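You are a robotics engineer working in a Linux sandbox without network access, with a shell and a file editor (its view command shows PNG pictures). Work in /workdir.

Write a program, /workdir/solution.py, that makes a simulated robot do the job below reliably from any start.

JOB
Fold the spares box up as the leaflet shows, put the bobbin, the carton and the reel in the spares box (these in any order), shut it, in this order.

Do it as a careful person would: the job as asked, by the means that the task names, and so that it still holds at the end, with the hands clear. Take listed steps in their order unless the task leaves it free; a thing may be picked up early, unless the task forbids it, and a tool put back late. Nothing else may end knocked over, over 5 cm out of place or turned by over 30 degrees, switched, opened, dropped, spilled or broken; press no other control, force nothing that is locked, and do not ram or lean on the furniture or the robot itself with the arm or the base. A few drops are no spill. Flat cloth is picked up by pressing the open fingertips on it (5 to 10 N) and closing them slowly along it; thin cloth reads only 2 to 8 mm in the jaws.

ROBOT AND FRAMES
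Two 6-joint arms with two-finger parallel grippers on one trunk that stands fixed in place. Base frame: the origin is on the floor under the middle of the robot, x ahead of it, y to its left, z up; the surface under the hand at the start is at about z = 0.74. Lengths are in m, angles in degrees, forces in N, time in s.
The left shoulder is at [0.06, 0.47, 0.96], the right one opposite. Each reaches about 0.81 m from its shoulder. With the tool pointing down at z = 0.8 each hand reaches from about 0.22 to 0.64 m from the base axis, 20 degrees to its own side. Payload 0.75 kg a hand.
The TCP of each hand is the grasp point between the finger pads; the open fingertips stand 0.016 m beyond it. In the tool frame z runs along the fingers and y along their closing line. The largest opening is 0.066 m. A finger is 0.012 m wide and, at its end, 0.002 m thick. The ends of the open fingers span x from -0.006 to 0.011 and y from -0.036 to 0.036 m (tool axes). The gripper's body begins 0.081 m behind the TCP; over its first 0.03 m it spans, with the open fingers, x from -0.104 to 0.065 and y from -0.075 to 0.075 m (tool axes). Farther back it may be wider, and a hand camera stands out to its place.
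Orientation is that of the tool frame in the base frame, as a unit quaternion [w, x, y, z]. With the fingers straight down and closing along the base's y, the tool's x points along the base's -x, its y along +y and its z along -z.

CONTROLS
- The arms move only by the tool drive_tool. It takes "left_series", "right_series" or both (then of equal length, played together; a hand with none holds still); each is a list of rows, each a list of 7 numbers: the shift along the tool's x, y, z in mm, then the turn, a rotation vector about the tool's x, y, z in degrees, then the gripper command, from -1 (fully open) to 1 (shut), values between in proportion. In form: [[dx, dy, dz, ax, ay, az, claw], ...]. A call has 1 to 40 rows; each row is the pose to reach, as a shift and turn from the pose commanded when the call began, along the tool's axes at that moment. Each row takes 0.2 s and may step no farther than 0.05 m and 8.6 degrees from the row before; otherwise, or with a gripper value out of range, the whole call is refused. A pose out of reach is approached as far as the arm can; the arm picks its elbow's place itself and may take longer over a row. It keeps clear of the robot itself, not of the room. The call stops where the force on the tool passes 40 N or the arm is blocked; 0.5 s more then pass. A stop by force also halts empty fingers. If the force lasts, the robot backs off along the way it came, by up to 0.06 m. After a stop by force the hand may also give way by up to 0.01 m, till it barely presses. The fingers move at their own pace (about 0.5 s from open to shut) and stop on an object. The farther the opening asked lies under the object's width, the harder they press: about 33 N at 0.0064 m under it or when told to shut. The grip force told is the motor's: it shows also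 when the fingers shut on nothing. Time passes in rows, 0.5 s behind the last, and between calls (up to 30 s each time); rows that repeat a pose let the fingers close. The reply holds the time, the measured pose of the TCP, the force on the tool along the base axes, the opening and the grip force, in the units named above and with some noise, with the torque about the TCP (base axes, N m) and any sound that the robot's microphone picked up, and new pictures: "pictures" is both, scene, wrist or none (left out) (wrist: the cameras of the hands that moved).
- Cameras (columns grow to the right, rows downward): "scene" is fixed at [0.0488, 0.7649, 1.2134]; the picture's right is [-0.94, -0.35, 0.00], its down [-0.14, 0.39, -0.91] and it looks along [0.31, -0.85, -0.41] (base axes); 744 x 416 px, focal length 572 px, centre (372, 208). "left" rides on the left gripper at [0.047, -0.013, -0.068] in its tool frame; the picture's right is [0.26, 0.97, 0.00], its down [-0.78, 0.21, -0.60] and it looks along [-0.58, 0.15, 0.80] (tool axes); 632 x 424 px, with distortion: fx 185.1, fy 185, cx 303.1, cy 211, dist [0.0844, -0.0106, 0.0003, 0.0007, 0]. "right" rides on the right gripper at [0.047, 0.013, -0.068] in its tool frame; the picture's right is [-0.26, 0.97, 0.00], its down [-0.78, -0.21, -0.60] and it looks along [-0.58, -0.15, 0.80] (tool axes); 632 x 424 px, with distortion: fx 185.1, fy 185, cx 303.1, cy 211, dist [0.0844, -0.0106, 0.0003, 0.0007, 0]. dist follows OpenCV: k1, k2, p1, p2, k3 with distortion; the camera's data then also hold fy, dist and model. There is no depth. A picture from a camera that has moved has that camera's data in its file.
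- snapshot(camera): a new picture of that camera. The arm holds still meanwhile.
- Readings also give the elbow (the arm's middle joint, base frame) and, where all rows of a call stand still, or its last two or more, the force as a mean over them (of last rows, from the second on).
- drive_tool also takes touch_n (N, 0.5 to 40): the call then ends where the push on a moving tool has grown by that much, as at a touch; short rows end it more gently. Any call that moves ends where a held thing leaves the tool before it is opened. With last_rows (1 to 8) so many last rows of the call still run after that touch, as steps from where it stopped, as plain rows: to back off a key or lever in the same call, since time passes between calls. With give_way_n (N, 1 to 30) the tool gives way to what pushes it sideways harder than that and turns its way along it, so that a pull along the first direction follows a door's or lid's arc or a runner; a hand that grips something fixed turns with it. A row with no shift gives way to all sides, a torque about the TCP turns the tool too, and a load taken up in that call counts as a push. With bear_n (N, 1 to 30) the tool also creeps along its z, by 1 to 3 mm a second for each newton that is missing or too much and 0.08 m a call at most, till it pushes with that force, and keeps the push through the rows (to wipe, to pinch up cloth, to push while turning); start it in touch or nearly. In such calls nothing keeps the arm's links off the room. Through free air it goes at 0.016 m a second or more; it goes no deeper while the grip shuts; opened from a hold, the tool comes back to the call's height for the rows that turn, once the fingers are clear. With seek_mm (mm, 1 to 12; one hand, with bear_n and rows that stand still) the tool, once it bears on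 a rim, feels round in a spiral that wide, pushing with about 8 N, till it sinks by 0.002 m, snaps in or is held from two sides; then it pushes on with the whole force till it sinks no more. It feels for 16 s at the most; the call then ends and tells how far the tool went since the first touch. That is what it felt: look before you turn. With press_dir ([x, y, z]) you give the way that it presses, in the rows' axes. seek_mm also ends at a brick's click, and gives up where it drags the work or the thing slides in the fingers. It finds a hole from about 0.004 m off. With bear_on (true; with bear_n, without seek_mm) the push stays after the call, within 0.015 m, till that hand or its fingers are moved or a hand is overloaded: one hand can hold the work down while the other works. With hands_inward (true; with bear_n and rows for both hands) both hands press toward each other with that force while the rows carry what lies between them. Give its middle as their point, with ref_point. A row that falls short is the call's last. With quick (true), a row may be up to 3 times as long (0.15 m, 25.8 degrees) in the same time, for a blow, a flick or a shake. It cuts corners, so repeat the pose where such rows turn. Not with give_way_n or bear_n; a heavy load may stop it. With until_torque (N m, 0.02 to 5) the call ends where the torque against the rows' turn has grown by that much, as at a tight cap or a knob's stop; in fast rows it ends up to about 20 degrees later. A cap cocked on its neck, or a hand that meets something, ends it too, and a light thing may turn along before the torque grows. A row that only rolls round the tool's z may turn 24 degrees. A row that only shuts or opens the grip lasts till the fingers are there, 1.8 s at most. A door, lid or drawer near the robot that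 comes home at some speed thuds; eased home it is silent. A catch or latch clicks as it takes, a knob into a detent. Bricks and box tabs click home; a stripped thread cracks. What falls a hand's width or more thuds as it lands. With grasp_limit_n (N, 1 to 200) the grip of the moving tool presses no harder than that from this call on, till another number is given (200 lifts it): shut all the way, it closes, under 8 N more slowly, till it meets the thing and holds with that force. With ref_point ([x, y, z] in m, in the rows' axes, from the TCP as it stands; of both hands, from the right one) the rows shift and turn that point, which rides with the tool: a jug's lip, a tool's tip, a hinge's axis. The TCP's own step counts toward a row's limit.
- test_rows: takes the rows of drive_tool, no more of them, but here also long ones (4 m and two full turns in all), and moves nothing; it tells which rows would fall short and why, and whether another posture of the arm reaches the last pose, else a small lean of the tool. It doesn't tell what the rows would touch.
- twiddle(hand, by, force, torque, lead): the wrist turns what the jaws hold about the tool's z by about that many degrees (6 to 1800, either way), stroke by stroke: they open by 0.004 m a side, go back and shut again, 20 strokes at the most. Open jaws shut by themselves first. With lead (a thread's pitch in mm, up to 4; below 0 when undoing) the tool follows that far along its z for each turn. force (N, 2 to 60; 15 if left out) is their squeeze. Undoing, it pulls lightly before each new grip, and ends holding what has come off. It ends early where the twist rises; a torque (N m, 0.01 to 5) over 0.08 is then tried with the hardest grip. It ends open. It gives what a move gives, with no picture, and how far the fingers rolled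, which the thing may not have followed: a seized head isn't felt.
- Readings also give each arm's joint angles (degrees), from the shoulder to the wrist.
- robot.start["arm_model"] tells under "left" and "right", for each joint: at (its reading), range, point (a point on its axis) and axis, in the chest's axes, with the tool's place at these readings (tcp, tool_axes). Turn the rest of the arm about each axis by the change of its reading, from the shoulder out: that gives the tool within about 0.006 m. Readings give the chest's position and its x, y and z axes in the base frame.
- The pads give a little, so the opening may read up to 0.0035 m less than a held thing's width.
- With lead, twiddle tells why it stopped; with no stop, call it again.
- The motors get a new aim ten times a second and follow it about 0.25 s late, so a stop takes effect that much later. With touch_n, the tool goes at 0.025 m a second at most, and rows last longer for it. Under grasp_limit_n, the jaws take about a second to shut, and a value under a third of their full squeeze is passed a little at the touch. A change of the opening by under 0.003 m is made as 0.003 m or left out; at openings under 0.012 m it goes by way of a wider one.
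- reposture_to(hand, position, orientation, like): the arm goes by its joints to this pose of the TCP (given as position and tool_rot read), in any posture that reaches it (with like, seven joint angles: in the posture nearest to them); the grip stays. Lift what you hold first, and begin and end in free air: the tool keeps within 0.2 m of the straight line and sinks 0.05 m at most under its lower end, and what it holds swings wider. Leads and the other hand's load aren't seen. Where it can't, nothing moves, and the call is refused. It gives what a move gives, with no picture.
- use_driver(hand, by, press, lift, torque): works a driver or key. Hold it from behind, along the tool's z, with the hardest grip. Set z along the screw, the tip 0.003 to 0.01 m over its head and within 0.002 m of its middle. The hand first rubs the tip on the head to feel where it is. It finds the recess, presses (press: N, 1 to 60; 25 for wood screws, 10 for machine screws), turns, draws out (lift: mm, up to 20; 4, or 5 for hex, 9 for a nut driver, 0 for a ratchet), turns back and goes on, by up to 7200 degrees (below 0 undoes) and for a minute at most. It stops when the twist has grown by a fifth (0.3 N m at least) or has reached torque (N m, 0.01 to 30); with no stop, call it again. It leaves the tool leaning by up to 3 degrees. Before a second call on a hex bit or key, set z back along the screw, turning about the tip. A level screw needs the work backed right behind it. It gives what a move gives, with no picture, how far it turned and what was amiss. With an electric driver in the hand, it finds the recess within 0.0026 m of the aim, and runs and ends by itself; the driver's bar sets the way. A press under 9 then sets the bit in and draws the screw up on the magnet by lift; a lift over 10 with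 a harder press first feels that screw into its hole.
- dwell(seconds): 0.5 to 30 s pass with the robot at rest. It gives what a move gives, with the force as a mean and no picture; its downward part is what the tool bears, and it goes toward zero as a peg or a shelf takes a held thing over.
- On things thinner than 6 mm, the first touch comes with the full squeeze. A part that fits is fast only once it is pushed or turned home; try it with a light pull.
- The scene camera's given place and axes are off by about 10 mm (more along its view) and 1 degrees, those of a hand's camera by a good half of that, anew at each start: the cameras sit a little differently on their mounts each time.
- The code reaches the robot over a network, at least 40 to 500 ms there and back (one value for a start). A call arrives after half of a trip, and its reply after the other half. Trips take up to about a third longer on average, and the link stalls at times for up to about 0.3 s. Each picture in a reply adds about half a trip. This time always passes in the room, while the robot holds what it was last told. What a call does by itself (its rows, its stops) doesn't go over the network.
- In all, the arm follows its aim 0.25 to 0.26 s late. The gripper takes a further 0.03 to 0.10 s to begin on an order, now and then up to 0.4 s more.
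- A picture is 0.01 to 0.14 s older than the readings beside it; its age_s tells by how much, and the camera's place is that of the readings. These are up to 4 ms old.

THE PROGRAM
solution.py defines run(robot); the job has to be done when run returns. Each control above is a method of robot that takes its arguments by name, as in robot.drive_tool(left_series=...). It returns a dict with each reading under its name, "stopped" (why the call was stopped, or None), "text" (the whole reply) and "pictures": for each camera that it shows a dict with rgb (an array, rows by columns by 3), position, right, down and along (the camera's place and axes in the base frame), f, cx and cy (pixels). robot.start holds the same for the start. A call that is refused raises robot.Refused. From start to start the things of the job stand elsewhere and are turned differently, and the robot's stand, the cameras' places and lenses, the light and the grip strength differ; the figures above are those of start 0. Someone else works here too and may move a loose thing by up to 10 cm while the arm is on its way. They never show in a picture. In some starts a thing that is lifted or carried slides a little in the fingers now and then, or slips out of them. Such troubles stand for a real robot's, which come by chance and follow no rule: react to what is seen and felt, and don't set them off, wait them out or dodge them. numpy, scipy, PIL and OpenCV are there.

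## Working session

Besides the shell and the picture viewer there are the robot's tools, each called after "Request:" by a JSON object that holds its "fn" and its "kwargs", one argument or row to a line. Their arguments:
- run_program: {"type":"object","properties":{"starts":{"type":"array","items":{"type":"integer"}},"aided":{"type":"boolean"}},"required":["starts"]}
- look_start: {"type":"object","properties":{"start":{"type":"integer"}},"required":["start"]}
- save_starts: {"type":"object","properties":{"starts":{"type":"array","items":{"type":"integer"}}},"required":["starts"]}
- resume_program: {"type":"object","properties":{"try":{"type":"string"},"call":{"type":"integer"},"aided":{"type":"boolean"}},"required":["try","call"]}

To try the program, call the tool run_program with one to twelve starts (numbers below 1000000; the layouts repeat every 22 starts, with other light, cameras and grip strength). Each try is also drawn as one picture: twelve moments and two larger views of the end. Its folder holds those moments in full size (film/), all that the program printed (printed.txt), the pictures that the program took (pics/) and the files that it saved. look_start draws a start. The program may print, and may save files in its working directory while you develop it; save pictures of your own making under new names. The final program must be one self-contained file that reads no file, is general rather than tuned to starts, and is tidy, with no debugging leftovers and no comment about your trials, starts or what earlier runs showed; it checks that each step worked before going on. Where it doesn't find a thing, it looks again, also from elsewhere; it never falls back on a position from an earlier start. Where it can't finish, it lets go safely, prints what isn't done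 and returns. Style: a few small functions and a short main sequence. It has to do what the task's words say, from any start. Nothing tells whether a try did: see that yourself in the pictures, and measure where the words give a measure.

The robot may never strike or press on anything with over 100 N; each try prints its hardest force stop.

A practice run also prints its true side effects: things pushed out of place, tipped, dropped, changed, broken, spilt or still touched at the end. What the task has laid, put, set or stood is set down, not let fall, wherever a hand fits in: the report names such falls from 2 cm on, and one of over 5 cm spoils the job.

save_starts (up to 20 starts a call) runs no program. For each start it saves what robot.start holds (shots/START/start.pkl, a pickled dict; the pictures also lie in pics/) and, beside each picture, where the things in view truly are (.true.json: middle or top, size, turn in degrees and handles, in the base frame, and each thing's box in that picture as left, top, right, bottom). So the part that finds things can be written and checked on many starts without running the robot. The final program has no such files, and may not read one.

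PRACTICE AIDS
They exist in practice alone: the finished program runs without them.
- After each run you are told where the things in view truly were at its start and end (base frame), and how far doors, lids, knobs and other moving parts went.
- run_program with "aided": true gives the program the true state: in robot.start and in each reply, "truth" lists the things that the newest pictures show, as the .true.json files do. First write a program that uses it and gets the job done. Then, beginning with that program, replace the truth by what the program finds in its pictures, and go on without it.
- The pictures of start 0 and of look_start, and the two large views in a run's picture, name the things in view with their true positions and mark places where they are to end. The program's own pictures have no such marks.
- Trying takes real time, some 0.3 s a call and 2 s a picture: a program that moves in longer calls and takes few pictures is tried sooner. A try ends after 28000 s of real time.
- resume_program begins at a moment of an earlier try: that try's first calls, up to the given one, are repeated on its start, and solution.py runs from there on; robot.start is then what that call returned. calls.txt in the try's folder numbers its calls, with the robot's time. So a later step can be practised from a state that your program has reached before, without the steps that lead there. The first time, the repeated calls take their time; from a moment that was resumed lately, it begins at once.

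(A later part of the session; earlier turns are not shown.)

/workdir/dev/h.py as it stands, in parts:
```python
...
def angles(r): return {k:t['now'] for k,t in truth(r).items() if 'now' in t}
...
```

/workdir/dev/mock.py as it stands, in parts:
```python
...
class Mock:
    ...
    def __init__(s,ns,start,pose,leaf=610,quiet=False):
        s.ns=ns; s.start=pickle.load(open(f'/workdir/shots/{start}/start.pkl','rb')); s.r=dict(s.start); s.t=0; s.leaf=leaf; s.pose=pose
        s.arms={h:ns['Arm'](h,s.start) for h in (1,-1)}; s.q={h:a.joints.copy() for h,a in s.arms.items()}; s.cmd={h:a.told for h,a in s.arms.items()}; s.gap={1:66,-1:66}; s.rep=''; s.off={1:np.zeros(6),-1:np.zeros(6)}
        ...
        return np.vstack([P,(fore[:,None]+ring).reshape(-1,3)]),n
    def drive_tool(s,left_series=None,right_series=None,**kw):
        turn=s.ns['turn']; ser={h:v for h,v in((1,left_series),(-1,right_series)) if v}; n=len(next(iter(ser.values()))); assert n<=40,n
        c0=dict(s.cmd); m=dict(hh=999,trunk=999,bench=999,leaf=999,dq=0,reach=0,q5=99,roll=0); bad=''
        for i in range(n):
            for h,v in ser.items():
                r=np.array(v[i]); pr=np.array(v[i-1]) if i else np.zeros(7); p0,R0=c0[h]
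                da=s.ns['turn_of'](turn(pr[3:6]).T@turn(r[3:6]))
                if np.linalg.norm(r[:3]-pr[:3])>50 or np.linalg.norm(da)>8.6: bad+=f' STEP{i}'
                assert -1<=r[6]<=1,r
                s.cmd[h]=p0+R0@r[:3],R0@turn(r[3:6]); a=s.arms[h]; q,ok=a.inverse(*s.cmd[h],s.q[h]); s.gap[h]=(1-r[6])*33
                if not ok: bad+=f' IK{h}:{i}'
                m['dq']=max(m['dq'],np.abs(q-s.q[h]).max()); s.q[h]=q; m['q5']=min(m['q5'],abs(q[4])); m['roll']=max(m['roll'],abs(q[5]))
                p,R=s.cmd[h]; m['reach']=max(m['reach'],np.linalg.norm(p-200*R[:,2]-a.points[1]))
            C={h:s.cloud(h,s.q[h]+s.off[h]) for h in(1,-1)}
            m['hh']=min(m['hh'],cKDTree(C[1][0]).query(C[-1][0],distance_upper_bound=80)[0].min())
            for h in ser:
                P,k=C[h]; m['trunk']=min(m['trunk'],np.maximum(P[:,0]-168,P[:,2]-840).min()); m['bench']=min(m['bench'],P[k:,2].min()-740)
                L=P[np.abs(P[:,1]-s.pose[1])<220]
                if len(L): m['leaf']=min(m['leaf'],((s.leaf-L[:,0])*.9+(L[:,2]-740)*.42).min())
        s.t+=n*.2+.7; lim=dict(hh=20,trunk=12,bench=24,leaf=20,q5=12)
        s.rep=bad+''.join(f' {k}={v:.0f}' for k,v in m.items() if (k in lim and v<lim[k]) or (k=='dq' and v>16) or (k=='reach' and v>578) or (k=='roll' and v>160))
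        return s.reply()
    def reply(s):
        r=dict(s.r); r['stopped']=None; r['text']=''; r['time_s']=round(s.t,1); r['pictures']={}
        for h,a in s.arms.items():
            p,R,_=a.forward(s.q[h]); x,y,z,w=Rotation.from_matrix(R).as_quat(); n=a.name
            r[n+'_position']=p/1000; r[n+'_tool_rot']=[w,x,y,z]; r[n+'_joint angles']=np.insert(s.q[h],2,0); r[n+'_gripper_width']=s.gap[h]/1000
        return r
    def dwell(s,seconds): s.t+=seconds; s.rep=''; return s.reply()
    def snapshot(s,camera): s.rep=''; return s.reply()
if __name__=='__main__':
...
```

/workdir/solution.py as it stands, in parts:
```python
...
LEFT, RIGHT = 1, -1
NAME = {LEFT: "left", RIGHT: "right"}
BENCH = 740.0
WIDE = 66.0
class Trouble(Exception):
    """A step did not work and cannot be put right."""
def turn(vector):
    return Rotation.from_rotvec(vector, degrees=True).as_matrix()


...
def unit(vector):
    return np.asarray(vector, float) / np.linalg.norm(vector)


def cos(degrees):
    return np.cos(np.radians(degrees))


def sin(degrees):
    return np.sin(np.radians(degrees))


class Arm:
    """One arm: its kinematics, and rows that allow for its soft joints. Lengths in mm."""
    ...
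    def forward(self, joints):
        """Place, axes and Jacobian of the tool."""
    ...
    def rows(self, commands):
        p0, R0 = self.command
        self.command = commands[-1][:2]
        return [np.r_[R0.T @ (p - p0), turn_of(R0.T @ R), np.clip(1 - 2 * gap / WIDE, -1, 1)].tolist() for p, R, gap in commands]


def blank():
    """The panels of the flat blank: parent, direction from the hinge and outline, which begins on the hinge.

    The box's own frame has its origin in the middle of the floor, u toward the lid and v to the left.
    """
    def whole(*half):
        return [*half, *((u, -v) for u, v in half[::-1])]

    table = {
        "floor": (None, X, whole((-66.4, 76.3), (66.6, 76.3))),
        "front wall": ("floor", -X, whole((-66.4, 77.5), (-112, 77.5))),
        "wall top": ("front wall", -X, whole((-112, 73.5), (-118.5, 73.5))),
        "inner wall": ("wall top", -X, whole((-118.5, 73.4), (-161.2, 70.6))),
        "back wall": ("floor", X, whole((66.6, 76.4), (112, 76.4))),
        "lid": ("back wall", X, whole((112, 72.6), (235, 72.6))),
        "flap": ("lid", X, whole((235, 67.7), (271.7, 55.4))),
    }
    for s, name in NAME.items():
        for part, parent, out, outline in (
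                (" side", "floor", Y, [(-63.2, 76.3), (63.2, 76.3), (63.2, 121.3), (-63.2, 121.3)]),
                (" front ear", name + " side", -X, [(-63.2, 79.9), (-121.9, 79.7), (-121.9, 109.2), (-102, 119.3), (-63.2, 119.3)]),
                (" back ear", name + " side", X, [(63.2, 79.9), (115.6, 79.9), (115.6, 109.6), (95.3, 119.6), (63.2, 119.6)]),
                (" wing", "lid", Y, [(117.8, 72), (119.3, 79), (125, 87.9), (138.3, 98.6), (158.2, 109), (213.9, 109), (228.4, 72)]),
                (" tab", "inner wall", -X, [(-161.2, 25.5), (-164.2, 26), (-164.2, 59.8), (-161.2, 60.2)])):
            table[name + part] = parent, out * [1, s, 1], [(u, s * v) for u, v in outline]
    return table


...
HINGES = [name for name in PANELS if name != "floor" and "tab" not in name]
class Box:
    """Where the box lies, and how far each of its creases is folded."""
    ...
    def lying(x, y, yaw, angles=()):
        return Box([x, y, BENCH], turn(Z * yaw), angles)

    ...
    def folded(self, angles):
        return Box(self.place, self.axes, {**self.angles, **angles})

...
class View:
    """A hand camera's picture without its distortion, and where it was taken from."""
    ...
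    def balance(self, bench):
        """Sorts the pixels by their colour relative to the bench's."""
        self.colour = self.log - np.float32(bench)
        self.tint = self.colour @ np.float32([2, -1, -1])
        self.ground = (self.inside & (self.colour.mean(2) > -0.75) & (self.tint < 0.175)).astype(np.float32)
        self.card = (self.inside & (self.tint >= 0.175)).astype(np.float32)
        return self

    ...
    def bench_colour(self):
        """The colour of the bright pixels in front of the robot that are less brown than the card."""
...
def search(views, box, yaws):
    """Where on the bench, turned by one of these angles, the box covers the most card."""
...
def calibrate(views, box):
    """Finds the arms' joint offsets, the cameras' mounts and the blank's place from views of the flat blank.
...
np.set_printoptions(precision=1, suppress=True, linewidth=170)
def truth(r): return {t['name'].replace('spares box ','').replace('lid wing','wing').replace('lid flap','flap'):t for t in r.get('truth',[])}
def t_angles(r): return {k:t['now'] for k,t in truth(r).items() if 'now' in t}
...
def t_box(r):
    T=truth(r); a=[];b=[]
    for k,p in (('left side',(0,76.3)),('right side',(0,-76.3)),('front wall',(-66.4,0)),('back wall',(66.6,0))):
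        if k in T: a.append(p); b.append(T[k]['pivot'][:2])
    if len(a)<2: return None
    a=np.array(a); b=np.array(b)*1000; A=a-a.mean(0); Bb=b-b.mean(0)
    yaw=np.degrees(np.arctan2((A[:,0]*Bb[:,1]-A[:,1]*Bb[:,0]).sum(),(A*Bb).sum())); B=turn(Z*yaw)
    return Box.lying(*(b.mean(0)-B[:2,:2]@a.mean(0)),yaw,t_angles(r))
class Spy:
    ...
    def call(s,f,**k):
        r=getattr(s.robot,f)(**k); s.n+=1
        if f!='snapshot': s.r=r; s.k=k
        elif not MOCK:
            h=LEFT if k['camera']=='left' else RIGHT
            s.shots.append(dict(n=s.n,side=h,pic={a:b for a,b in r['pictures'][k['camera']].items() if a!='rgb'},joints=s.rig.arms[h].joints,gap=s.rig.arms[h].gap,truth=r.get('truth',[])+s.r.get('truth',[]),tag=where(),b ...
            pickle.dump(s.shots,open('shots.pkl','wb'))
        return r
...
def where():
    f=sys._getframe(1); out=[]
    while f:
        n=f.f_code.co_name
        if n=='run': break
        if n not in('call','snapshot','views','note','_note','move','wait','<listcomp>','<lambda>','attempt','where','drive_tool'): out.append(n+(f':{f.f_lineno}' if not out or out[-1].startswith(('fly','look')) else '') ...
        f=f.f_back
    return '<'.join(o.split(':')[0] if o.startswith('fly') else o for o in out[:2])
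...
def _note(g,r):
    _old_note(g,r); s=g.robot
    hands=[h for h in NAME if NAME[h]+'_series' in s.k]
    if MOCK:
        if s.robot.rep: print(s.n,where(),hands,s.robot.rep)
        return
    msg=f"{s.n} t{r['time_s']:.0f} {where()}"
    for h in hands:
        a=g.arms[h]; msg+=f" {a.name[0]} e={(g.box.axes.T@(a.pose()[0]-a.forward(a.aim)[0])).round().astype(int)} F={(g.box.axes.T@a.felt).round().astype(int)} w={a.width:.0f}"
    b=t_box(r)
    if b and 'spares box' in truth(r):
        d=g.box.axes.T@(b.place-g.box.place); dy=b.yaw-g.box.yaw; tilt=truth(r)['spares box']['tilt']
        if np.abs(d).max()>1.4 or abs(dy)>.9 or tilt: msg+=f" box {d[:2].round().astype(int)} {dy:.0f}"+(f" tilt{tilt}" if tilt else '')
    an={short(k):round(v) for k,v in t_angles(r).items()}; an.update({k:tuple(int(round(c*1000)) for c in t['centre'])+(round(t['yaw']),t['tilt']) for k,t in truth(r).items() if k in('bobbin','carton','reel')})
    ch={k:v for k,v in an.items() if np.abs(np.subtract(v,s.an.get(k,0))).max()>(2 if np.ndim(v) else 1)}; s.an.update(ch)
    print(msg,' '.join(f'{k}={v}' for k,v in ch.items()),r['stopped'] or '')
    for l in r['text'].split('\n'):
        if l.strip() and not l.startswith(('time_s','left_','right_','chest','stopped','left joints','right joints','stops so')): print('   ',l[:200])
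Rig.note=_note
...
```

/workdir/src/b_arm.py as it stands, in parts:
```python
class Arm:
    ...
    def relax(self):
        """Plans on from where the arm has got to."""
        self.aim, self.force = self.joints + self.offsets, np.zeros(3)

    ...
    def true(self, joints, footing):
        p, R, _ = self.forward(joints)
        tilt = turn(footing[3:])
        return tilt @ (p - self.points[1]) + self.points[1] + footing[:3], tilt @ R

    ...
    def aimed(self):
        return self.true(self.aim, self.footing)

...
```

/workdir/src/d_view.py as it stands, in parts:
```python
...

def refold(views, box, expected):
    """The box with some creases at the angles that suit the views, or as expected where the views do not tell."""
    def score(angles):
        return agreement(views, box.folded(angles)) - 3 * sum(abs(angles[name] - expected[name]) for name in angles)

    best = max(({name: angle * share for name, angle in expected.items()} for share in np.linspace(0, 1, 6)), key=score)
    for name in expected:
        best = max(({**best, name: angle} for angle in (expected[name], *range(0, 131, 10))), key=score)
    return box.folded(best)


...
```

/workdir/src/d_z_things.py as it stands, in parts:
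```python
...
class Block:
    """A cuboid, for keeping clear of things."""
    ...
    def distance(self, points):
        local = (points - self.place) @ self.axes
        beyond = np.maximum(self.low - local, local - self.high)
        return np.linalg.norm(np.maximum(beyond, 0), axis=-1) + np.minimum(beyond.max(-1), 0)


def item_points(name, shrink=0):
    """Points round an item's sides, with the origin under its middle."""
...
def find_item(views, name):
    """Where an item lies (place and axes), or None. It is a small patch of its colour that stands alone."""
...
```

```bash
cd /workdir && cat > src/e_rig.py <<'E'
def lean(side, inward, ahead=0, camera=-X):
    """Tool axes with the fingers leaning toward the box's middle and ahead, and the camera on the given side."""
    z = turn(Y * -ahead) @ [0, -side * sin(inward), -cos(inward)]
    x = unit(camera - z * (camera @ z))
    return np.column_stack([x, np.cross(z, x), z])


def shifted(waypoint, shift):
    return (waypoint[0] + shift, *waypoint[1:])


class Rig:
    """The robot's two arms and cameras, and what is known of the box and the items."""

    def __init__(self, robot):
        self.robot = robot
        self.arms = {side: Arm(side, robot.start) for side in NAME}
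        self.box = Box.lying(330, 0, 0)
        self.items, self.bench, self.heard = {}, {}, ""

    @property
    def near(self):
        """The side of the arm that is nearer to the box."""
        return LEFT if self.box.place[1] > 0 else RIGHT

    def at(self, tip, R, gap, finger=0, force=(0, 0, 0)):
        """A waypoint for a fingertip (finger 1 or -1) or the point between both, given in the box's frame."""
        R = self.box.axes @ R
        return self.box.place + self.box.axes @ tip - R @ [0, finger * gap / 2, 16], R, gap, self.box.axes @ force

    def note(self, reply):
        self.heard += " ".join(re.findall("heard.*", reply["text"]))
        for arm in self.arms.values():
            arm.read(reply)

    def move(self, paths, pace=25, hold=0, swing=False):
        """Takes one hand or both through waypoints, at so many mm a row."""
        plans = {side: self.arms[side].plan(path, pace, swing) for side, path in paths.items()}
        count = max(map(len, plans.values())) + hold
        plans = {side: plan + plan[-1:] * (count - len(plan)) for side, plan in plans.items()}
        done = 0
        while done < count:
            reply = self.robot.drive_tool(**{NAME[side] + "_series": self.arms[side].rows(plan[done:done + 40])
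                                             for side, plan in plans.items()})
            self.note(reply)
            why = reply["stopped"] or ("a pose is out of reach" if "out of reach" in reply["text"] else "")
            if not why:
                done += 40
                continue
            for arm in self.arms.values():
                arm.command = arm.told
            if "held thing" not in why:
                raise Trouble(why)
            done += int(re.search(r"row (\d+)", why).group(1))

    def wait(self, seconds):
        self.note(self.robot.dwell(seconds=seconds))

    def fly(self, goals, height=70, hold=0):
        """Takes off any push and lifts the fingertips to this height, then swings the arms to their goals."""
        lifts = {}
        for side in goals:
            arm = self.arms[side]
            p, R = arm.aimed()
            rise = BENCH + height - p[2] - 16 * R[2, 2] + abs(R[2, 1]) * arm.gap / 2
            if rise > 3:
                steps = (0, 2, rise) if arm.force.any() else (rise,)
                lifts[side] = [(p + Z * step, R, arm.gap, np.zeros(3)) for step in steps]
        if lifts:
            self.move(lifts, pace=30)
        self.move({side: [goal] for side, goal in goals.items()}, swing=True, hold=hold)

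    def park(self, sides=NAME):
        """Takes the hands up beside the box, from where they see it."""
        self.fly({s: self.at((10, s * 130, 110), lean(s, 25, -10), WIDE) for s in sides}, hold=1)

    def let_go(self):
        """Opens what is gripped and draws each low hand back the way its fingers point."""
        for side, arm in self.arms.items():
            arm.relax()
            p, R = arm.aimed()
            gap = min(WIDE, arm.width + 16) if arm.width > 1 else 0
            arm.gap = arm.width
            if p[2] < BENCH + 115:
                try:
                    self.move({side: [(p - R[:, 2] * back, R, gap, np.zeros(3)) for back in (0, 50)]}, pace=12)
                except Trouble:
                    arm.relax()

    def views(self, sides=NAME):
        views = [View(self.robot.snapshot(camera=NAME[side])["pictures"][NAME[side]], self.arms[side]) for side in sides]
        for side, view in zip(sides, views):
            if side not in self.bench:
                self.bench[side] = view.bench_colour()
            view.balance(self.bench[side])
        return views
E
cat > src/f_look.py <<'E'
def survey(rig):
    """Looks at the flat blank from all round, to find it and the items and to calibrate the arms."""
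    def look_from(u, v, z, inward, ahead, toward):
        rig.fly({s: rig.at((u, s * v, z), lean(s, inward, ahead, toward * [1, s, 1]), WIDE) for s in NAME}, hold=1)
        return rig.views()

    rig.box = Box.lying(330, 0, 0)
    views = look_from(30, 140, 200, 10, 0, -X)
    box = search(views, rig.box)
    rig.box = Box.lying(np.clip(box.place[0], 300, 340), np.clip(box.place[1], -40, 40), 0)
    for pose in ((20, 105, 150, 35, -12, -X), (70, 120, 150, 15, 28, -X), (50, 130, 95, 38, -10, Y),
                 (-10, 150, 160, 0, 10, Y), (10, 110, 160, 20, -15, X)):
        views += look_from(*pose)
    rig.box, agree = calibrate(views, box)
    if not agree:
        raise Trouble("the views of the flat box do not agree")
    note_items(rig, views)


def note_items(rig, views):
    for name in SIZES:
        found = find_item(views, name)
        if found:
            rig.items[name] = found


def track(rig, views, expected):
    """Brings the box up to date from these views; expected has the creases that may have changed much."""
    box = refold(views, rig.box, expected)
    doubt = np.r_[8, 8, 0, 0, 0, 3, [8 if name in expected else 4 if name in box.angles and box.angles[name] > 5 else 0.5
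                                    for name in HINGES]]
    box, count, _ = fit(views, box, doubt)
    other = search(views, box)
    if other is not box:
        doubt[:6] *= 3
        other, support, _ = fit(views, refold(views, other, expected), doubt, (36, 28, 20, 14, 9, 6, 4, 3, 3))
        if support > count:
            box, count = other, support
    if count < 30:
        raise Trouble("the box is not seen")
    rig.box = box


def look(rig, sides=NAME, expected={}):
    """A look just before touching the box. If it is no longer where it was, the step has to begin again."""
    before = rig.box.spot
    track(rig, rig.views(sides), expected)
    if np.any(np.abs(rig.box.spot - before) > (15, 15, 7)):
        raise Trouble("the box has moved")


def check(rig, wanted={}):
    """Draws both hands back and sees that creases stand as wanted (least, usual, most). Gives the views."""
    rig.park()
    views = rig.views()
    track(rig, views, {name: usual for name, (_, usual, _) in wanted.items()})
    for name, (least, _, most) in wanted.items():
        if not least <= rig.box.angles[name] <= most:
            raise Trouble(f"the {name} stands at {rig.box.angles[name]:.0f} degrees")
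    return views


def achieve(rig, step, *details, tries=4):
    """Does a step, and does it again after a fresh look where it goes wrong."""
    for attempt in range(tries):
        try:
            if attempt and rig.bench:
                check(rig)
            return step(rig, *details)
        except Trouble as why:
            reason = f"{' '.join(map(str, (step.__name__, *details)))}: {why}"
            print("Went wrong:", reason)
            rig.let_go()
    raise Trouble(reason)
E
cat > src/g_spot.py <<'E'
def item_cloud(rig, names):
    return np.vstack([np.full((1, 3), 1e4)] + [item_points(name) @ rig.items[name][1].T + rig.items[name][0]
                                                for name in names if name in rig.items])


def room(items, box, u0, u1, v0, v1):
    """How far the items are from a patch of the bench, given in the box's frame."""
    return Block(box.place, box.axes, (u0, min(v0, v1), -99), (u1, max(v0, v1), 99)).distance(items).min()


def edge_room(items, box, side, places, v):
    """The room for a finger outside an edge of the box, and the best of these places along it."""
    return max(((min(room(items, box, u - 12, u + 12, side * v, side * (v + 42)), 12), u) for u in places), key=lambda pair: pair[0])


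def room_for_sides(items, box):
    return min(room(items, box, -122, 116, -121, 121), room(items, box, 140, 220, -109, 109),
               *(edge_room(items, box, side, SIDE_PLACES, 121)[0] for side in NAME), 12)


def room_for_wings(items, box):
    return min(room(items, box, 140, 220, -109, 109), room(items, box, 272, 300, -45, 45),
               *(edge_room(items, box, side, WING_PLACES, 109)[0] for side in NAME), 12)


def room_for_front(items, box):
    return min(room(items, box, -142, -118, 0, 150 if box.place[1] > 0 else -150), 12)


def room_for_lid(items, box):
    """Room to reach under the lid, and to pick up what lies beside the box or behind it."""
    return min(room(items, box, 150, 180, 0, 115 if box.place[1] > 0 else -115), 12) + min(room(items, box, -70, 330, -80, 80), 70) / 5


def choose_spot(rig, xs, need=lambda items, box: 0):
    """A place for the box, as near the robot's middle and as straight as the items allow."""
    def score(spot):
        box = Box.lying(*spot)
        body = min(room(items, box, -164, 272, -78, 78), room(items, box, -68, 68, -100, 100), 12)
        return body + need(items, box) - 0.05 * abs(abs(spot[1]) - 15) - 0.15 * abs(spot[2]) - 0.01 * abs(spot[1] - rig.box.place[1])

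    items = item_cloud(rig, SIZES)
    return np.array(max(itertools.product(xs, range(-75, 76, 10), range(-10, 11, 5)), key=score), float)


def way_to(rig, spot, waypoints):
    """Both hands' paths as they go along with the box to a spot."""
    start, paths = rig.box.spot, {side: [] for side in NAME}
    for between in np.linspace(start, spot, int(np.max(np.abs(spot - start) / (10, 10, 3))) + 2)[1:]:
        rig.box = Box.lying(*between, rig.box.angles)
        for side in NAME:
            paths[side].append(waypoints(side))
    return paths


def arrived(rig, spot):
    return np.all(np.abs(rig.box.spot - spot) < (8, 8, 4))


def slide_out(rig):
    """Slides the flat blank under two fingertips to where it can be folded."""
    def tip(side, z, press=0):
        return rig.at((30, side * 58, z), lean(side, 30), 0, force=Z * -press)

    spot = choose_spot(rig, (310, 320, 330), room_for_sides)
    for _ in range(3):
        rig.fly({s: tip(s, 60) for s in NAME})
        look(rig)
        rig.move({s: [tip(s, 8), tip(s, 3), tip(s, 3, 10)] for s in NAME}, hold=1)
        paths = way_to(rig, spot, lambda s: tip(s, 3, 10))
        rig.move({s: path + [tip(s, 3, press) for press in (10, 7, 4, 2, 0)] for s, path in paths.items()})
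        note_items(rig, check(rig))
        if arrived(rig, spot):
            return
    raise Trouble("the blank does not follow the fingers")


def wall(rig, side, gap, z=24, v=76.3, ahead=0, tilt=0, press=0):
    """A waypoint for gripping a side wall, with the box tilted about its front or back edge."""
    pivot, T = np.array([66.5 * np.sign(tilt), 0, 1.5]), turn(Y * tilt)
    return rig.at(pivot + T @ ([35, side * v, z] - pivot), T @ lean(side, 0, ahead), gap, force=Z * -press)


def grip_walls(rig, ahead=0):
    v = 76.3 + 30 * np.mean([cos(rig.box.angles[name + " side"]) for name in NAME.values()])
    rig.fly({s: wall(rig, s, 44, 72, v, ahead) for s in NAME})
    look(rig)
    rig.move({s: [wall(rig, s, 44, 60, v, ahead), wall(rig, s, 44, 24, v, ahead), wall(rig, s, 0, ahead=ahead)] for s in NAME}, hold=1)
    if not all(0.8 < arm.width < 6 for arm in rig.arms.values()):
        raise Trouble("the side walls are not in the fingers")


def carry(rig, spot, ahead=0):
    rig.move(way_to(rig, spot, lambda side: wall(rig, side, 0, ahead=ahead)), hold=1)


def rock(rig, angle, seconds, ahead=0):
    """Tilts the box by its side walls, so that the bench folds the flat panel behind that edge."""
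    tilts = np.linspace(0, angle, int(abs(angle) / 6) + 2)
    rig.move({s: [wall(rig, s, 0, ahead=ahead, tilt=tilt) for tilt in tilts[1:]] for s in NAME}, hold=1)
    rig.wait(seconds)
    rig.move({s: [wall(rig, s, 0, ahead=ahead, tilt=tilt) for tilt in tilts[-2::-1]] + [wall(rig, s, 0, 22, ahead=ahead)] for s in NAME})


def release_walls(rig, sides=NAME, ahead=0):
    rig.move({s: [wall(rig, s, gap, z, v, ahead) for gap, z, v in ((0, 24, 76.3), (32, 24, 78), (32, 72, 80))] for s in sides})


def move_box(rig, xs, need):
    spot = choose_spot(rig, xs, need)
    grip_walls(rig)
    carry(rig, spot)
    release_walls(rig)
    note_items(rig, check(rig))
    if not arrived(rig, spot):
        raise Trouble("the box did not come along")
E
cat > src/h_fold.py <<'E'
SIDE_PLACES = (0, 18, -18, 35, -35)
WING_PLACES = (182, 165, 203)


def pin(rig, side, u, v, inward, ahead, other):
    """Holds the card down with one hand, and brings the other to a waypoint."""
    def tip(z, press=0):
        return rig.at((u, side * v, z), lean(side, inward, ahead), 0, force=Z * -press)

    rig.fly({side: tip(70), -side: other})
    look(rig)
    rig.move({side: [tip(10), tip(3), tip(3, 18)]}, hold=1)
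    look(rig, [-side])


def behind(rig, hinge, out, R):
    """Waypoints for the finger outside a panel: its distance from the hinge, its height, and its push and lift."""
    finger = np.sign(R[:, 1] @ out)
    return lambda gap, d, z, push=0, lift=0: rig.at(hinge + out * d + Z * z, R, gap, finger, Z * lift - out * push)


def arc(finger, gap, radius, angle, push=0):
    """The waypoint behind a panel that stands at this angle."""
    return finger(gap, radius * cos(angle) + 2 * sin(angle), 1.5 + radius * sin(angle) - 2 * cos(angle),
                  push * sin(angle), push * cos(angle))


def lift_edge(rig, side, finger, gap, r):
    """Raises a flat panel a little by rubbing its edge upward, then gets under it and stands it up."""
    path = [(r + 8, 9), (r + 8, 0), (r + 8, 0, 0, -6), (r, 0, 4, -6), (r, 0, 12, -3)]
    rig.move({side: [finger(gap, *point) for point in path]})
    path = [(r * cos(a), 0.85 * r * sin(a), 12 * share, 2 * share) for a, share in ((15, 1.15), (30, 1), (45, 0.6))]
    rig.move({side: [finger(gap, *point) for point in path + [(r + 10, 0.8 * r)]]})
    path = [(r + 8, 8), (r + 6, 2), (r - 2, 2, 4)] + [(r * cos(a), 0.78 * r * sin(a), 5, 2) for a in (20, 35, 50, 65)]
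    rig.move({side: [finger(gap, *point) for point in path]})


def fold_side(rig, side):
    u = edge_room(item_cloud(rig, SIZES), rig.box, side, SIDE_PLACES, 121)[1]
    finger = behind(rig, np.array([u, side * 76.3, 0]), side * Y, lean(side, 42))
    pin(rig, -side, u / 2, 25, 28, 0, finger(WIDE, 53, 70))
    lift_edge(rig, side, finger, WIDE, 45)
    rig.move({side: [arc(finger, WIDE, 33, angle, 2) for angle in range(75, 136, 15)]})
    rig.wait(15)
    rig.move({side: [arc(finger, WIDE, 33, angle) for angle in range(120, 50, -15)]})
    check(rig, {NAME[side] + " side": (68, 81, 100)})


def fold_ears(rig, side):
    """Takes each ear of a side wall by its faces and swings it well inward."""
    def ear(end, angle, gap, z=25, out=0):
        along = np.array([end * cos(angle), -side * sin(angle), 0])
        z_axis, x_axis = along * sin(13) - Z * cos(13), -along * cos(13) - Z * sin(13)
        return rig.at([end * 63.2, side * (76.3 + out), z] + 45 * along, np.column_stack([x_axis, np.cross(z_axis, x_axis), z_axis]), gap)

    wanted = {NAME[side] + " back ear": (66, 88, 115), NAME[side] + " front ear": (66, 83, 100)}
    for name, end, seconds in zip(wanted, (1, -1), (8, 0.5)):
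        angle = rig.box.angles.get(name, 0)
        if angle >= wanted[name][0]:
            continue
        if rig.arms[-side].force.any():
            rig.fly({side: ear(end, angle, 54, 70, 6)})
        else:
            pin(rig, -side, 160, 60, 35, 10, ear(end, angle, 54, 70, 6))
        rig.move({side: [ear(end, angle, 54, 60, 6), ear(end, angle, 54, 25, 6), ear(end, angle, 0)]}, hold=1)
        rig.move({side: [ear(end, a, 0) for a in np.linspace(angle, 158, 24)[1:]]})
        rig.wait(seconds)
        rig.move({side: [ear(end, a, 0) for a in np.linspace(158, 100, 9)[1:]] + [ear(end, 90, 30), ear(end, 90, 30, 70)]})
        look(rig, [side], {name: wanted[name][1]})
    check(rig, wanted)


def fold_flap(rig):
    """Folds the flap short of square, so that it will rub on the front wall and hold the lid."""
    side = rig.near
    finger = behind(rig, np.array([235, side * 22, 0]), X, lean(side, 35, -7, side * Y))
    pin(rig, -side, 155, -18, 36, 18, finger(46, 45, 70))
    lift_edge(rig, side, finger, 46, 36.7)
    rig.move({side: [arc(finger, 46, 26, angle, 3) for angle in (80, 95, 110, 125)]}, hold=3)
    rig.move({side: [arc(finger, 46, 26, angle) for angle in (105, 85, 65)] + [finger(46, 30, 30)]})
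    check(rig, {"flap": (52, 68, 90)})


def fold_wing(rig, side):
    """Folds a wing flat onto the lid, so that it springs back to lean a little inward."""
    u = edge_room(item_cloud(rig, SIZES), rig.box, side, WING_PLACES, 109)[1]
    finger, over = (behind(rig, np.array([u, side * 72, 0]), side * Y, R) for R in (lean(side, 40, 6), lean(side, 34, 10)))
    pin(rig, -side, u, 14, 24, 10, finger(WIDE, 45, 70))
    lift_edge(rig, side, finger, WIDE, 37)
    way = ((80, 46), (90, 44), (110, 40), (130, 32), (150, 28), (165, 26))
    rig.move({side: [arc(over, gap, 26.6, angle, 3) for angle, gap in way] + [over(26, -26.6, 6, 0, -10)]}, hold=1)
    rig.wait(3)
    rig.move({side: [over(26, -26.6, 6)] + [arc(over, gap, 26.6, angle) for angle, gap in way[-2::-1]]})
    check(rig, {NAME[side] + " wing": (90, 100, 125)})


def raise_front(rig, side):
    """Reaches under the front wall from the side and creases it upright."""
    def finger(u, v, z):
        return rig.at((u, side * v, z), turn(Z * -side * 10) @ lean(side, 53), WIDE, side)

    def under(angle, v):
        return finger(-66.4 - 68 * cos(angle) - 12 * sin(angle), v, 2 + (68 - 12 * cos(angle)) * sin(angle))

    rig.fly({side: finger(-130, 97, 70)})
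    look(rig, [side], {"front wall": 20})
    rig.move({side: [finger(-130, 92, 8), finger(-130, 88, 3), finger(-130, 64, 4)]})
    rig.move({side: [under(angle, 60) for angle in (15, 30, 45)] + [under(angle, 55) for angle in (60, 75, 86)]}, hold=5)
    rig.move({side: [under(angle, 55) for angle in (70, 55, 40)] + [finger(-135, 100, 55), finger(-100, 130, 80)]})


def roll_front(rig, side):
    """Pushes the front wall up, rolls its inner wall over the ears, pinches both together and presses the tabs home."""
    def finger(u, z, gap, ahead=20, press=0):
        R = lean(side, 15, ahead, side * Y)
        return rig.at((u, side * 38, z), R, gap, np.sign(R[0, 1]), Z * -press)

    rig.fly({side: finger(-120, 120, 0, 12)}, height=120)
    for pace, hold, points in (
            (12, 0, [(-150, 100, 0, 12), (-150, 54, 0, 12), (-122, 70, 0), (-100, 80, 20), (-72, 84, 40)]),
            (10, 0, [(-48, 79, 52), (-36, 66, 56)]),
            (8, 1, [(-29, 52, 56), (-27, 46, 46, 20, 3)]),
            (8, 1, [(-27, 36, 45, 15, 4), (-30, 26, 42, 10, 4)]),
            (8, 1, [(-35, 18, 37, 4, 4), (-40, 11, 32, 0, 4)]),
            (8, 3, [(-52, 9, 17, 0), (-63.4, 9, 0, 0)]),
            (25, 0, [(-48, 9, 30, 0), (-48, 70, 30, 0)])):
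        rig.move({side: [finger(*point) for point in points]}, pace, hold)
    seat = [rig.at((-62, side * 20, z), lean(side, 20), 0, force=Z * -press) for z, press in ((75, 0), (52, 0), (48, 14))]
    rig.fly({side: seat[0]})
    rig.move({side: seat[1:]}, hold=2)


def fold_front(rig):
    spot = choose_spot(rig, (355, 365), room_for_front)
    grip_walls(rig)
    carry(rig, spot)
    rock(rig, -52, 0.5)
    side = rig.near
    release_walls(rig, [side])
    rig.move({-side: [wall(rig, -side, 0, 22, press=5)]})
    raise_front(rig, side)
    roll_front(rig, side)
    rig.park([side])
    release_walls(rig, [-side])
    note_items(rig, check(rig, {"front wall": (80, 89, 100), "wall top": (60, 84, 115), "inner wall": (65, 96, 120)}))


def crease_back(rig):
    """Tilts the box backward, so that the back wall stays raised enough to reach under the lid."""
    spots = choose_spot(rig, (268,)), choose_spot(rig, (358,), room_for_lid)
    grip_walls(rig, 30)
    carry(rig, spots[0], 30)
    rock(rig, 66, 10, 30)
    carry(rig, spots[1], 30)
    release_walls(rig, ahead=30)
    note_items(rig, check(rig, {"back wall": (20, 30, 70)}))


def lid_finger(rig, side, u, v, z, inward=32, ahead=0, force=(0, 0, 0)):
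    return rig.at((u, side * v, z), lean(side, inward, ahead), 0, force=force)


def raise_lid(rig):
    """With the front wall held, pushes the back wall upright and creases the lid forward."""
    def grip(gap, back=0, press=0):
        R = lean(-side, 30, 0, -side * Y)
        return rig.at([-63.2, -side * 42, 28] - R[:, 2] * back, R, gap, force=Z * -press)

    def push(pace, *points):
        rig.move({side: [lid_finger(rig, side, *point) for point in points]}, pace)

    side = rig.near
    rig.fly({-side: grip(36, 50), side: lid_finger(rig, side, 160, 125, 65, 45)})
    look(rig)
    rig.move({-side: [grip(36, 40), grip(36), grip(0), grip(0, 0, 4)], side: [lid_finger(rig, side, 165, 100, 22, 45)]}, hold=1)
    if not 5 < rig.arms[-side].width < 12:
        raise Trouble("the front wall is not in the fingers")
    push(12, (165, 58, 16, 45))
    push(7, (141, 58, 23, 45), (131, 58, 43, 45, -3), (115, 58, 61, 44, -10), (95, 55, 73, 42, -18),
         (74, 50, 78, 40, -25), (66, 47, 79, 38, -22), (57, 45, 77, 36, -15), (47, 45, 71, 33, -5))
    rig.wait(10)
    push(12, (57, 45, 77, 36, -15), (80, 47, 76, 38, -25), (125, 50, 72, 40, -25), (140, 125, 80, 45, -20))
    rig.move({-side: [grip(0), grip(26), grip(26, 50)]})
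    check(rig, {"back wall": (40, 52, 80), "lid": (10, 25, 45)})


def fold_box(rig):
    achieve(rig, slide_out)
    for step in (fold_side, fold_ears):
        for side in NAME:
            achieve(rig, step, side)
    achieve(rig, move_box, (255, 265, 275), room_for_wings)
    achieve(rig, fold_flap)
    for side in NAME:
        achieve(rig, fold_wing, side)
    for step in (fold_front, crease_back, raise_lid):
        achieve(rig, step)
E
cat > src/j_shut.py <<'E'
def shut(rig):
    """Swings the lid down while the other hand holds the front wall and, leaning over it, guides the flap in."""
    def guide(u, z, ahead, press=0):
        return rig.at((u, -side * 20, z), lean(-side, 8, ahead), 0, force=(press / 6, 0, -press))

    def lid(u, z, inward=32, ahead=0, press=0):
        return lid_finger(rig, side, u, 35, z, inward, ahead, (-2 if press else 0, 0, -press))

    side = rig.near
    rig.fly({-side: guide(-75, 85, 35), side: lid_finger(rig, side, 140, 125, 85, 45, -20)})
    look(rig)
    rig.move({-side: [guide(-62, 62, 35), guide(-62, 58, 35), guide(-62, 52, 35, 16)],
              side: [lid_finger(rig, side, 135, 50, 78, 40, -25), lid(120, 82, 36, -25)]}, hold=1)
    for point in ((97, 82, 36, -25), (72, 84, 36, -25), (50, 84, 34, -15), (39, 77, 32, -5)):
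        rig.move({side: [lid(*point)]}, pace=8)
    for pace, (u, z, press), holder in ((8, (37, 74.5, 0), (-61, 51, 22)), (8, (36, 73, 0), (-61, 50, 10)), (4, (32, 67, 3), (-61, 50, 13)),
                                        (4, (30, 62, 5), (-61, 51, 22)), (4, (28, 57, 7), (-62, 52, 32))):
        rig.move({side: [lid(u, z, press=press)], -side: [guide(*holder, 16)]}, pace)
    rig.move({-side: [guide(-64, 53, 32), guide(-75, 62, 32), guide(-75, 85, 25), guide(-40, 85, 20)]})
    rig.move({side: [lid(26, 50, press=6)], -side: [guide(-40, 55, 20), guide(-40, 51, 20, 10)]}, pace=6, hold=4)
    rig.wait(5)
    rig.move({side: [lid(26, 50), lid(26, 90)]}, pace=10)
    rig.move({-side: [guide(-40, 51, 20), guide(-40, 90, 20)]}, pace=10)
    rig.wait(5)
    check(rig, {"back wall": (80, 87, 95), "lid": (86, 95, 102), "flap": (60, 85, 110)})
E
cat > dev/main0.py <<'E'
def run(robot):
    rig = Rig(robot)
    try:
        achieve(rig, survey)
        fold_box(rig)
        achieve(rig, shut, tries=2)
    except Trouble as why:
        print("Not done:", why)
E
cat > dev/d.py <<'E'
# ---- development wrappers (never part of the final program)
import pickle, sys, time, copy, os
MOCK=False; RESUME=None
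np.set_printoptions(precision=1, suppress=True, linewidth=170)
def log(*a):
    if MOCK: print(*a); return
    with open('log.txt','a') as f: print(*a,file=f)
def truth(r): return {t['name'].replace('spares box ','').replace('lid wing','wing').replace('lid flap','flap'):t for t in r.get('truth',[])}
def t_angles(r): return {k:t['now'] for k,t in truth(r).items() if 'now' in t}
def short(k): return ''.join(w[0] for w in k.split()).upper() if k not in('lid','flap') else k
def t_box(r):
    T=truth(r); a=[];b=[]
    for k,p in (('left side',(0,76.3)),('right side',(0,-76.3)),('front wall',(-66.4,0)),('back wall',(66.6,0))):
        if k in T: a.append(p); b.append(T[k]['pivot'][:2])
    if len(a)<2: return None
    a=np.array(a); b=np.array(b)*1000; A=a-a.mean(0); Bb=b-b.mean(0)
    yaw=np.degrees(np.arctan2((A[:,0]*Bb[:,1]-A[:,1]*Bb[:,0]).sum(),(A*Bb).sum())); B=turn(Z*yaw)
    return Box.lying(*(b.mean(0)-B[:2,:2]@a.mean(0)),yaw,t_angles(r))
def ints(v): return ' '.join(str(int(round(c))) for c in v)
class Spy:
    def __init__(s,robot): s.robot=robot; s.start=robot.start; s.Refused=robot.Refused; s.n=0; s.r=robot.start; s.shots=[]; s.an={}; s.rig=None; s.gauge=np.zeros(3); s.states=[]; s.count=0; s.skip=0; s.k={}
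    def call(s,f,**k):
        r=getattr(s.robot,f)(**k); s.n+=1; s.time=r.get('time_s',s.__dict__.get('time'))
        if f!='snapshot': s.r=r; s.k=k
        elif not MOCK:
            h=LEFT if k['camera']=='left' else RIGHT
            s.shots.append(dict(n=s.n,side=h,pic={a:b for a,b in r['pictures'][k['camera']].items() if a!='rgb'},joints=s.rig.arms[h].joints,gap=s.rig.arms[h].gap,truth=r.get('truth',[])+s.r.get('truth',[]),tag=where(),box=s.rig.box.__dict__.copy(),cal=s.rig.arms[h].errors,bench=s.rig.bench.get(h)))
            pickle.dump(s.shots,open('shots.pkl','wb'))
        return r
    def drive_tool(s,**k): return s.call('drive_tool',**k)
    def dwell(s,**k): return s.call('dwell',**k)
    def snapshot(s,**k): return s.call('snapshot',**k)
def where():
    f=sys._getframe(1); out=[]
    while f:
        n=f.f_code.co_name
        if n in('run','achieve'): break
        if n not in('call','snapshot','views','note','_note','move','<listcomp>','<lambda>','where','drive_tool','_track','push'): out.append(n)
        f=f.f_back
    return '<'.join(out[:2])
_old_note=Rig.note
def _note(g,r):
    _old_note(g,r); s=g.robot
    hands=[h for h in NAME if NAME[h]+'_series' in s.k]
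    if MOCK:
        if s.robot.rep: print(s.n,where(),hands,s.robot.rep)
        return
    msg=f"{s.n} t{r['time_s']:.0f} {where()}"
    for h in hands:
        a=g.arms[h]; msg+=f" {a.name[0]}:e[{ints(g.box.axes.T@(a.pose()[0]-a.aimed()[0]))}]F[{ints(g.box.axes.T@r[a.name+'_force'])}]w{a.width:.1f}"
    b=t_box(r)
    if b and 'spares box' in truth(r):
        d=b.spot-g.box.spot-s.gauge; tilt=truth(r)['spares box']['tilt']
        if np.abs(d[:2]).max()>2.4 or abs(d[2])>1.4 or tilt: msg+=f" box[{ints(d)}]"+(f" tilt{tilt}" if tilt else '')
    an={short(k):round(v) for k,v in t_angles(r).items()}; an.update({k:tuple(int(round(c*1000)) for c in t['centre'])+(round(t['yaw']),t['tilt']) for k,t in truth(r).items() if k in SIZES})
    ch={k:v for k,v in an.items() if np.abs(np.subtract(v,s.an.get(k,0))).max()>2}; s.an.update(ch)
    log(msg,' '.join(f'{k}={v}'.replace(' ','') for k,v in ch.items()),(r['stopped'] or '')[:110])
    for l in r['text'].split('\n'):
        if l.strip() and not l.startswith(('time_s','left_','right_','chest','stopped','left joints','right joints','stops so')): log('   ',l[:200])
Rig.note=_note
_old_init=Rig.__init__
def _init(g,robot):
    s=Spy(robot); _old_init(g,s); s.rig=g
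    if MOCK: return
    pickle.dump({k:v for k,v in robot.start.items() if k!='pictures'},open('start.pkl','wb'))
    if RESUME:
        st=min(pickle.load(open('/workdir/runs/%s/states.pkl'%RESUME,'rb')),key=lambda x:abs(x['time']-robot.start['time_s'])); log('resume',st['n'],st['time'],robot.start['time_s'])
        s.n,s.skip,s.gauge=st['n'],st['count'],st['gauge']; g.box=Box(**st['box']); g.items,g.bench=st['items'],st['bench']
        for h in NAME: g.arms[h].__dict__.update(st['arms'][h])
Rig.__init__=_init
_old_achieve=achieve
def achieve(g,step,*a,**k):
    s=g.robot; s.count+=1
    if s.count<=s.skip: return
    if not MOCK: log('==',step.__name__,*[x for x in a if not callable(x)],f'(resume at {s.n}) spot',ints(g.box.spot))
    out=_old_achieve(g,step,*a,**k)
    if MOCK: return out
    if step.__name__=='survey':
        b=t_box(s.r)
        if b: s.gauge=b.spot-g.box.spot; log('gauge',s.gauge,'items',{n:ints(p[0][:2]) for n,p in g.items.items()})
    s.states.append(copy.deepcopy(dict(n=s.n,time=s.time,count=s.count,gauge=s.gauge,box=g.box.__dict__,items=g.items,bench=g.bench,arms={h:a.__dict__ for h,a in g.arms.items()}))); pickle.dump(s.states,open('states.pkl','wb'))
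    return out
_old_track=track; _old_fit=fit; _fits=[]
def fit(*a):
    out=_old_fit(*a); _fits.append(out[1]); return out
def track(g,views,expected):
    s=g.robot; before=g.box.spot; del _fits[:]
    try: _old_track(g,views,expected)
    finally:
        s.shots[-1]['expected']=expected; s.shots[-1]['nviews']=len(views); s.shots[-1]['after']=g.box.__dict__.copy()
        b=t_box(s.r); msg=f"  see {_fits} d[{ints(g.box.spot-before)}]"
        if b: msg+=f" err{(g.box.spot+s.gauge-b.spot).round(1)} "+' '.join(f"{short(k)}:{g.box.angles.get(k,0):.0f}/{v:.0f}" for k,v in b.angles.items() if k in expected or abs(g.box.angles.get(k,0)-v)>8)
        else: msg+=' '+' '.join(f"{short(k)}:{g.box.angles.get(k,0):.0f}" for k in expected)
        log(msg)
_old_print=print
def print(*a,**k):
    _old_print(*a,**k)
    if 'file' not in k and not MOCK: log('PRINT',*a)
E
cat > dev/m2.py <<'E'
import sys; sys.path.insert(0,'/workdir/dev')
from mock import *
import json,glob
def layout(k):
    T={t['name']:t for f in glob.glob(f'/workdir/shots/{k}/pics/*.true.json') for t in json.load(open(f))['things']}
    return T
def load(k,leaf=610):
    ns={'__name__':'sol'}; exec(open('/workdir/solution.py').read(),ns); ns['MOCK']=True; A=ns['Arm']; A.STIFFNESS=1e15; A.LAG=0; A.SAG=0
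    T=layout(k); b=T['spares box']; pose=(b['centre'][0]*1000,b['centre'][1]*1000,b['yaw']+90)
    m=Mock(ns,k,pose,leaf); return ns,m,T
if __name__=='__main__':
    for k in eval(sys.argv[1]):
        ns,m,T=load(k); print('==',k,np.round(m.pose)); Box=ns['Box']; m.leaf=max(610,*(T[n]['centre'][0]*1000+50 for n in ns['SIZES']))
        ns['Rig'].views=lambda g,sides=0:[]; ns['search']=lambda *a:Box.lying(*m.pose); ns['calibrate']=lambda *a:(Box.lying(*m.pose),True)
        def track(g,v,e): g.box=g.box.folded(e)
        ns['track']=track; m.items={n:(np.r_[np.array(T[n]['centre'][:2])*1000,740],ns['turn']([0,0,T[n]['yaw']])) for n in ns['SIZES']}
        ns['find_item']=lambda v,n:m.items[n]
        old=ns['choose_spot']; spots=[]
        def cs(*a): s=old(*a); spots.append(ns['ints'](s)); return s
        ns['choose_spot']=cs
        oread=ns['Arm'].read
        def read(a,r):
            oread(a,r); w=ns['where']()
            if a.width<.1: a.width=8 if 'raise_lid' in w else 2 if 'grip_walls' in w else 29 if 'pick' in w or 'pack' in w or 'bring' in w else 0
        ns['Arm'].read=read
        if len(sys.argv)>2: exec(sys.argv[2])
        ns['run'](m); print('time',round(m.t),spots)
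E
sed -i 's/lim=dict(hh=20,trunk=12,bench=24,leaf=20,q5=12)/lim=dict(hh=12,trunk=10,bench=22,leaf=15,q5=9)/' dev/mock.py
./b dev/d.py dev/main0.py && time python3 dev/m2.py "[20,0,12]"
```

```text
== 20 [359.  26. -11.]
63 fly<pin [1, -1]  hh=12
101 raise_front<fold_front [-1]  trunk=-1
102 raise_front<fold_front [-1]  trunk=-2
106 roll_front<fold_front [-1]  trunk=3
122 rock<crease_back [1, -1]  reach=578
130 raise_lid [-1]  leaf=13
137 shut [1, -1]  trunk=9 reach=578
147 shut [1]  trunk=9
time 416 ['310 15 0', '255 -15 0', '355 -15 0', '268 -15 0', '358 -5 0']
== 0 [295.  66. -30.]
9 slide_out [1, -1]  dq=20 q5=9
63 fly<pin [1, -1]  hh=12
101 raise_front<fold_front [1]  trunk=-1
102 raise_front<fold_front [1]  trunk=-2
106 roll_front<fold_front [1]  trunk=3
122 rock<crease_back [1, -1]  reach=579
130 raise_lid [1]  leaf=13
137 shut [1, -1]  trunk=9
147 shut [-1]  trunk=9
time 418 ['310 15 0', '255 15 0', '355 15 0', '268 15 0', '358 15 0']
== 12 [367. 123.   6.]
101 raise_front<fold_front [1]  trunk=-1
102 raise_front<fold_front [1]  trunk=-2
106 roll_front<fold_front [1]  trunk=3
122 rock<crease_back [1, -1]  reach=578
130 raise_lid [1]  leaf=13
137 shut [1, -1]  trunk=9
147 shut [-1]  trunk=9
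time 417 ['310 35 0', '265 25 0', '355 15 0', '268 15 0', '358 55 0']
real	0m53.452s
user	0m52.638s
sys	0m0.103s
```

```bash
cd /workdir && sed -i 's/choose_spot(rig, (355, 365), room_for_front)/choose_spot(rig, (366,), room_for_front)/; s/choose_spot(rig, (358,), room_for_lid)/choose_spot(rig, (360,), room_for_lid)/' src/h_fold.py && sed -i 's/abs(abs(spot\[1\]) - 15)/abs(abs(spot[1]) - 25)/' src/g_spot.py && ./b dev/d.py dev/main0.py && python3 dev/m2.py "[9]"
```

```text
== 9 [320. -61. -15.]
51 fly<fold_ears [-1]  trunk=4
52 fold_ears [-1]  trunk=-3
53 fold_ears [-1]  trunk=1
55 fold_ears [-1]  trunk=6
101 raise_front<fold_front [-1]  trunk=-2
102 raise_front<fold_front [-1]  trunk=-2
106 roll_front<fold_front [-1]  trunk=5
Went wrong: crease_back: a path is out of the left arm's reach
123 let_go [-1]  trunk=6
Went wrong: crease_back: a path is out of the left arm's reach
128 let_go [-1]  trunk=6
Went wrong: crease_back: a path is out of the left arm's reach
133 let_go [-1]  trunk=6
Went wrong: crease_back: a path is out of the left arm's reach
138 let_go [-1]  trunk=6
Not done: crease_back: a path is out of the left arm's reach
time 352 ['310 -55 -10', '255 -35 -5', '366 -45 -5', '268 -35 -5', '360 -75 -10', '268 -35 -5', '360 -75 -10', '268 -35 -5', '360 -75 -10', '268 -35 -5', '360 -75 -10']
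```

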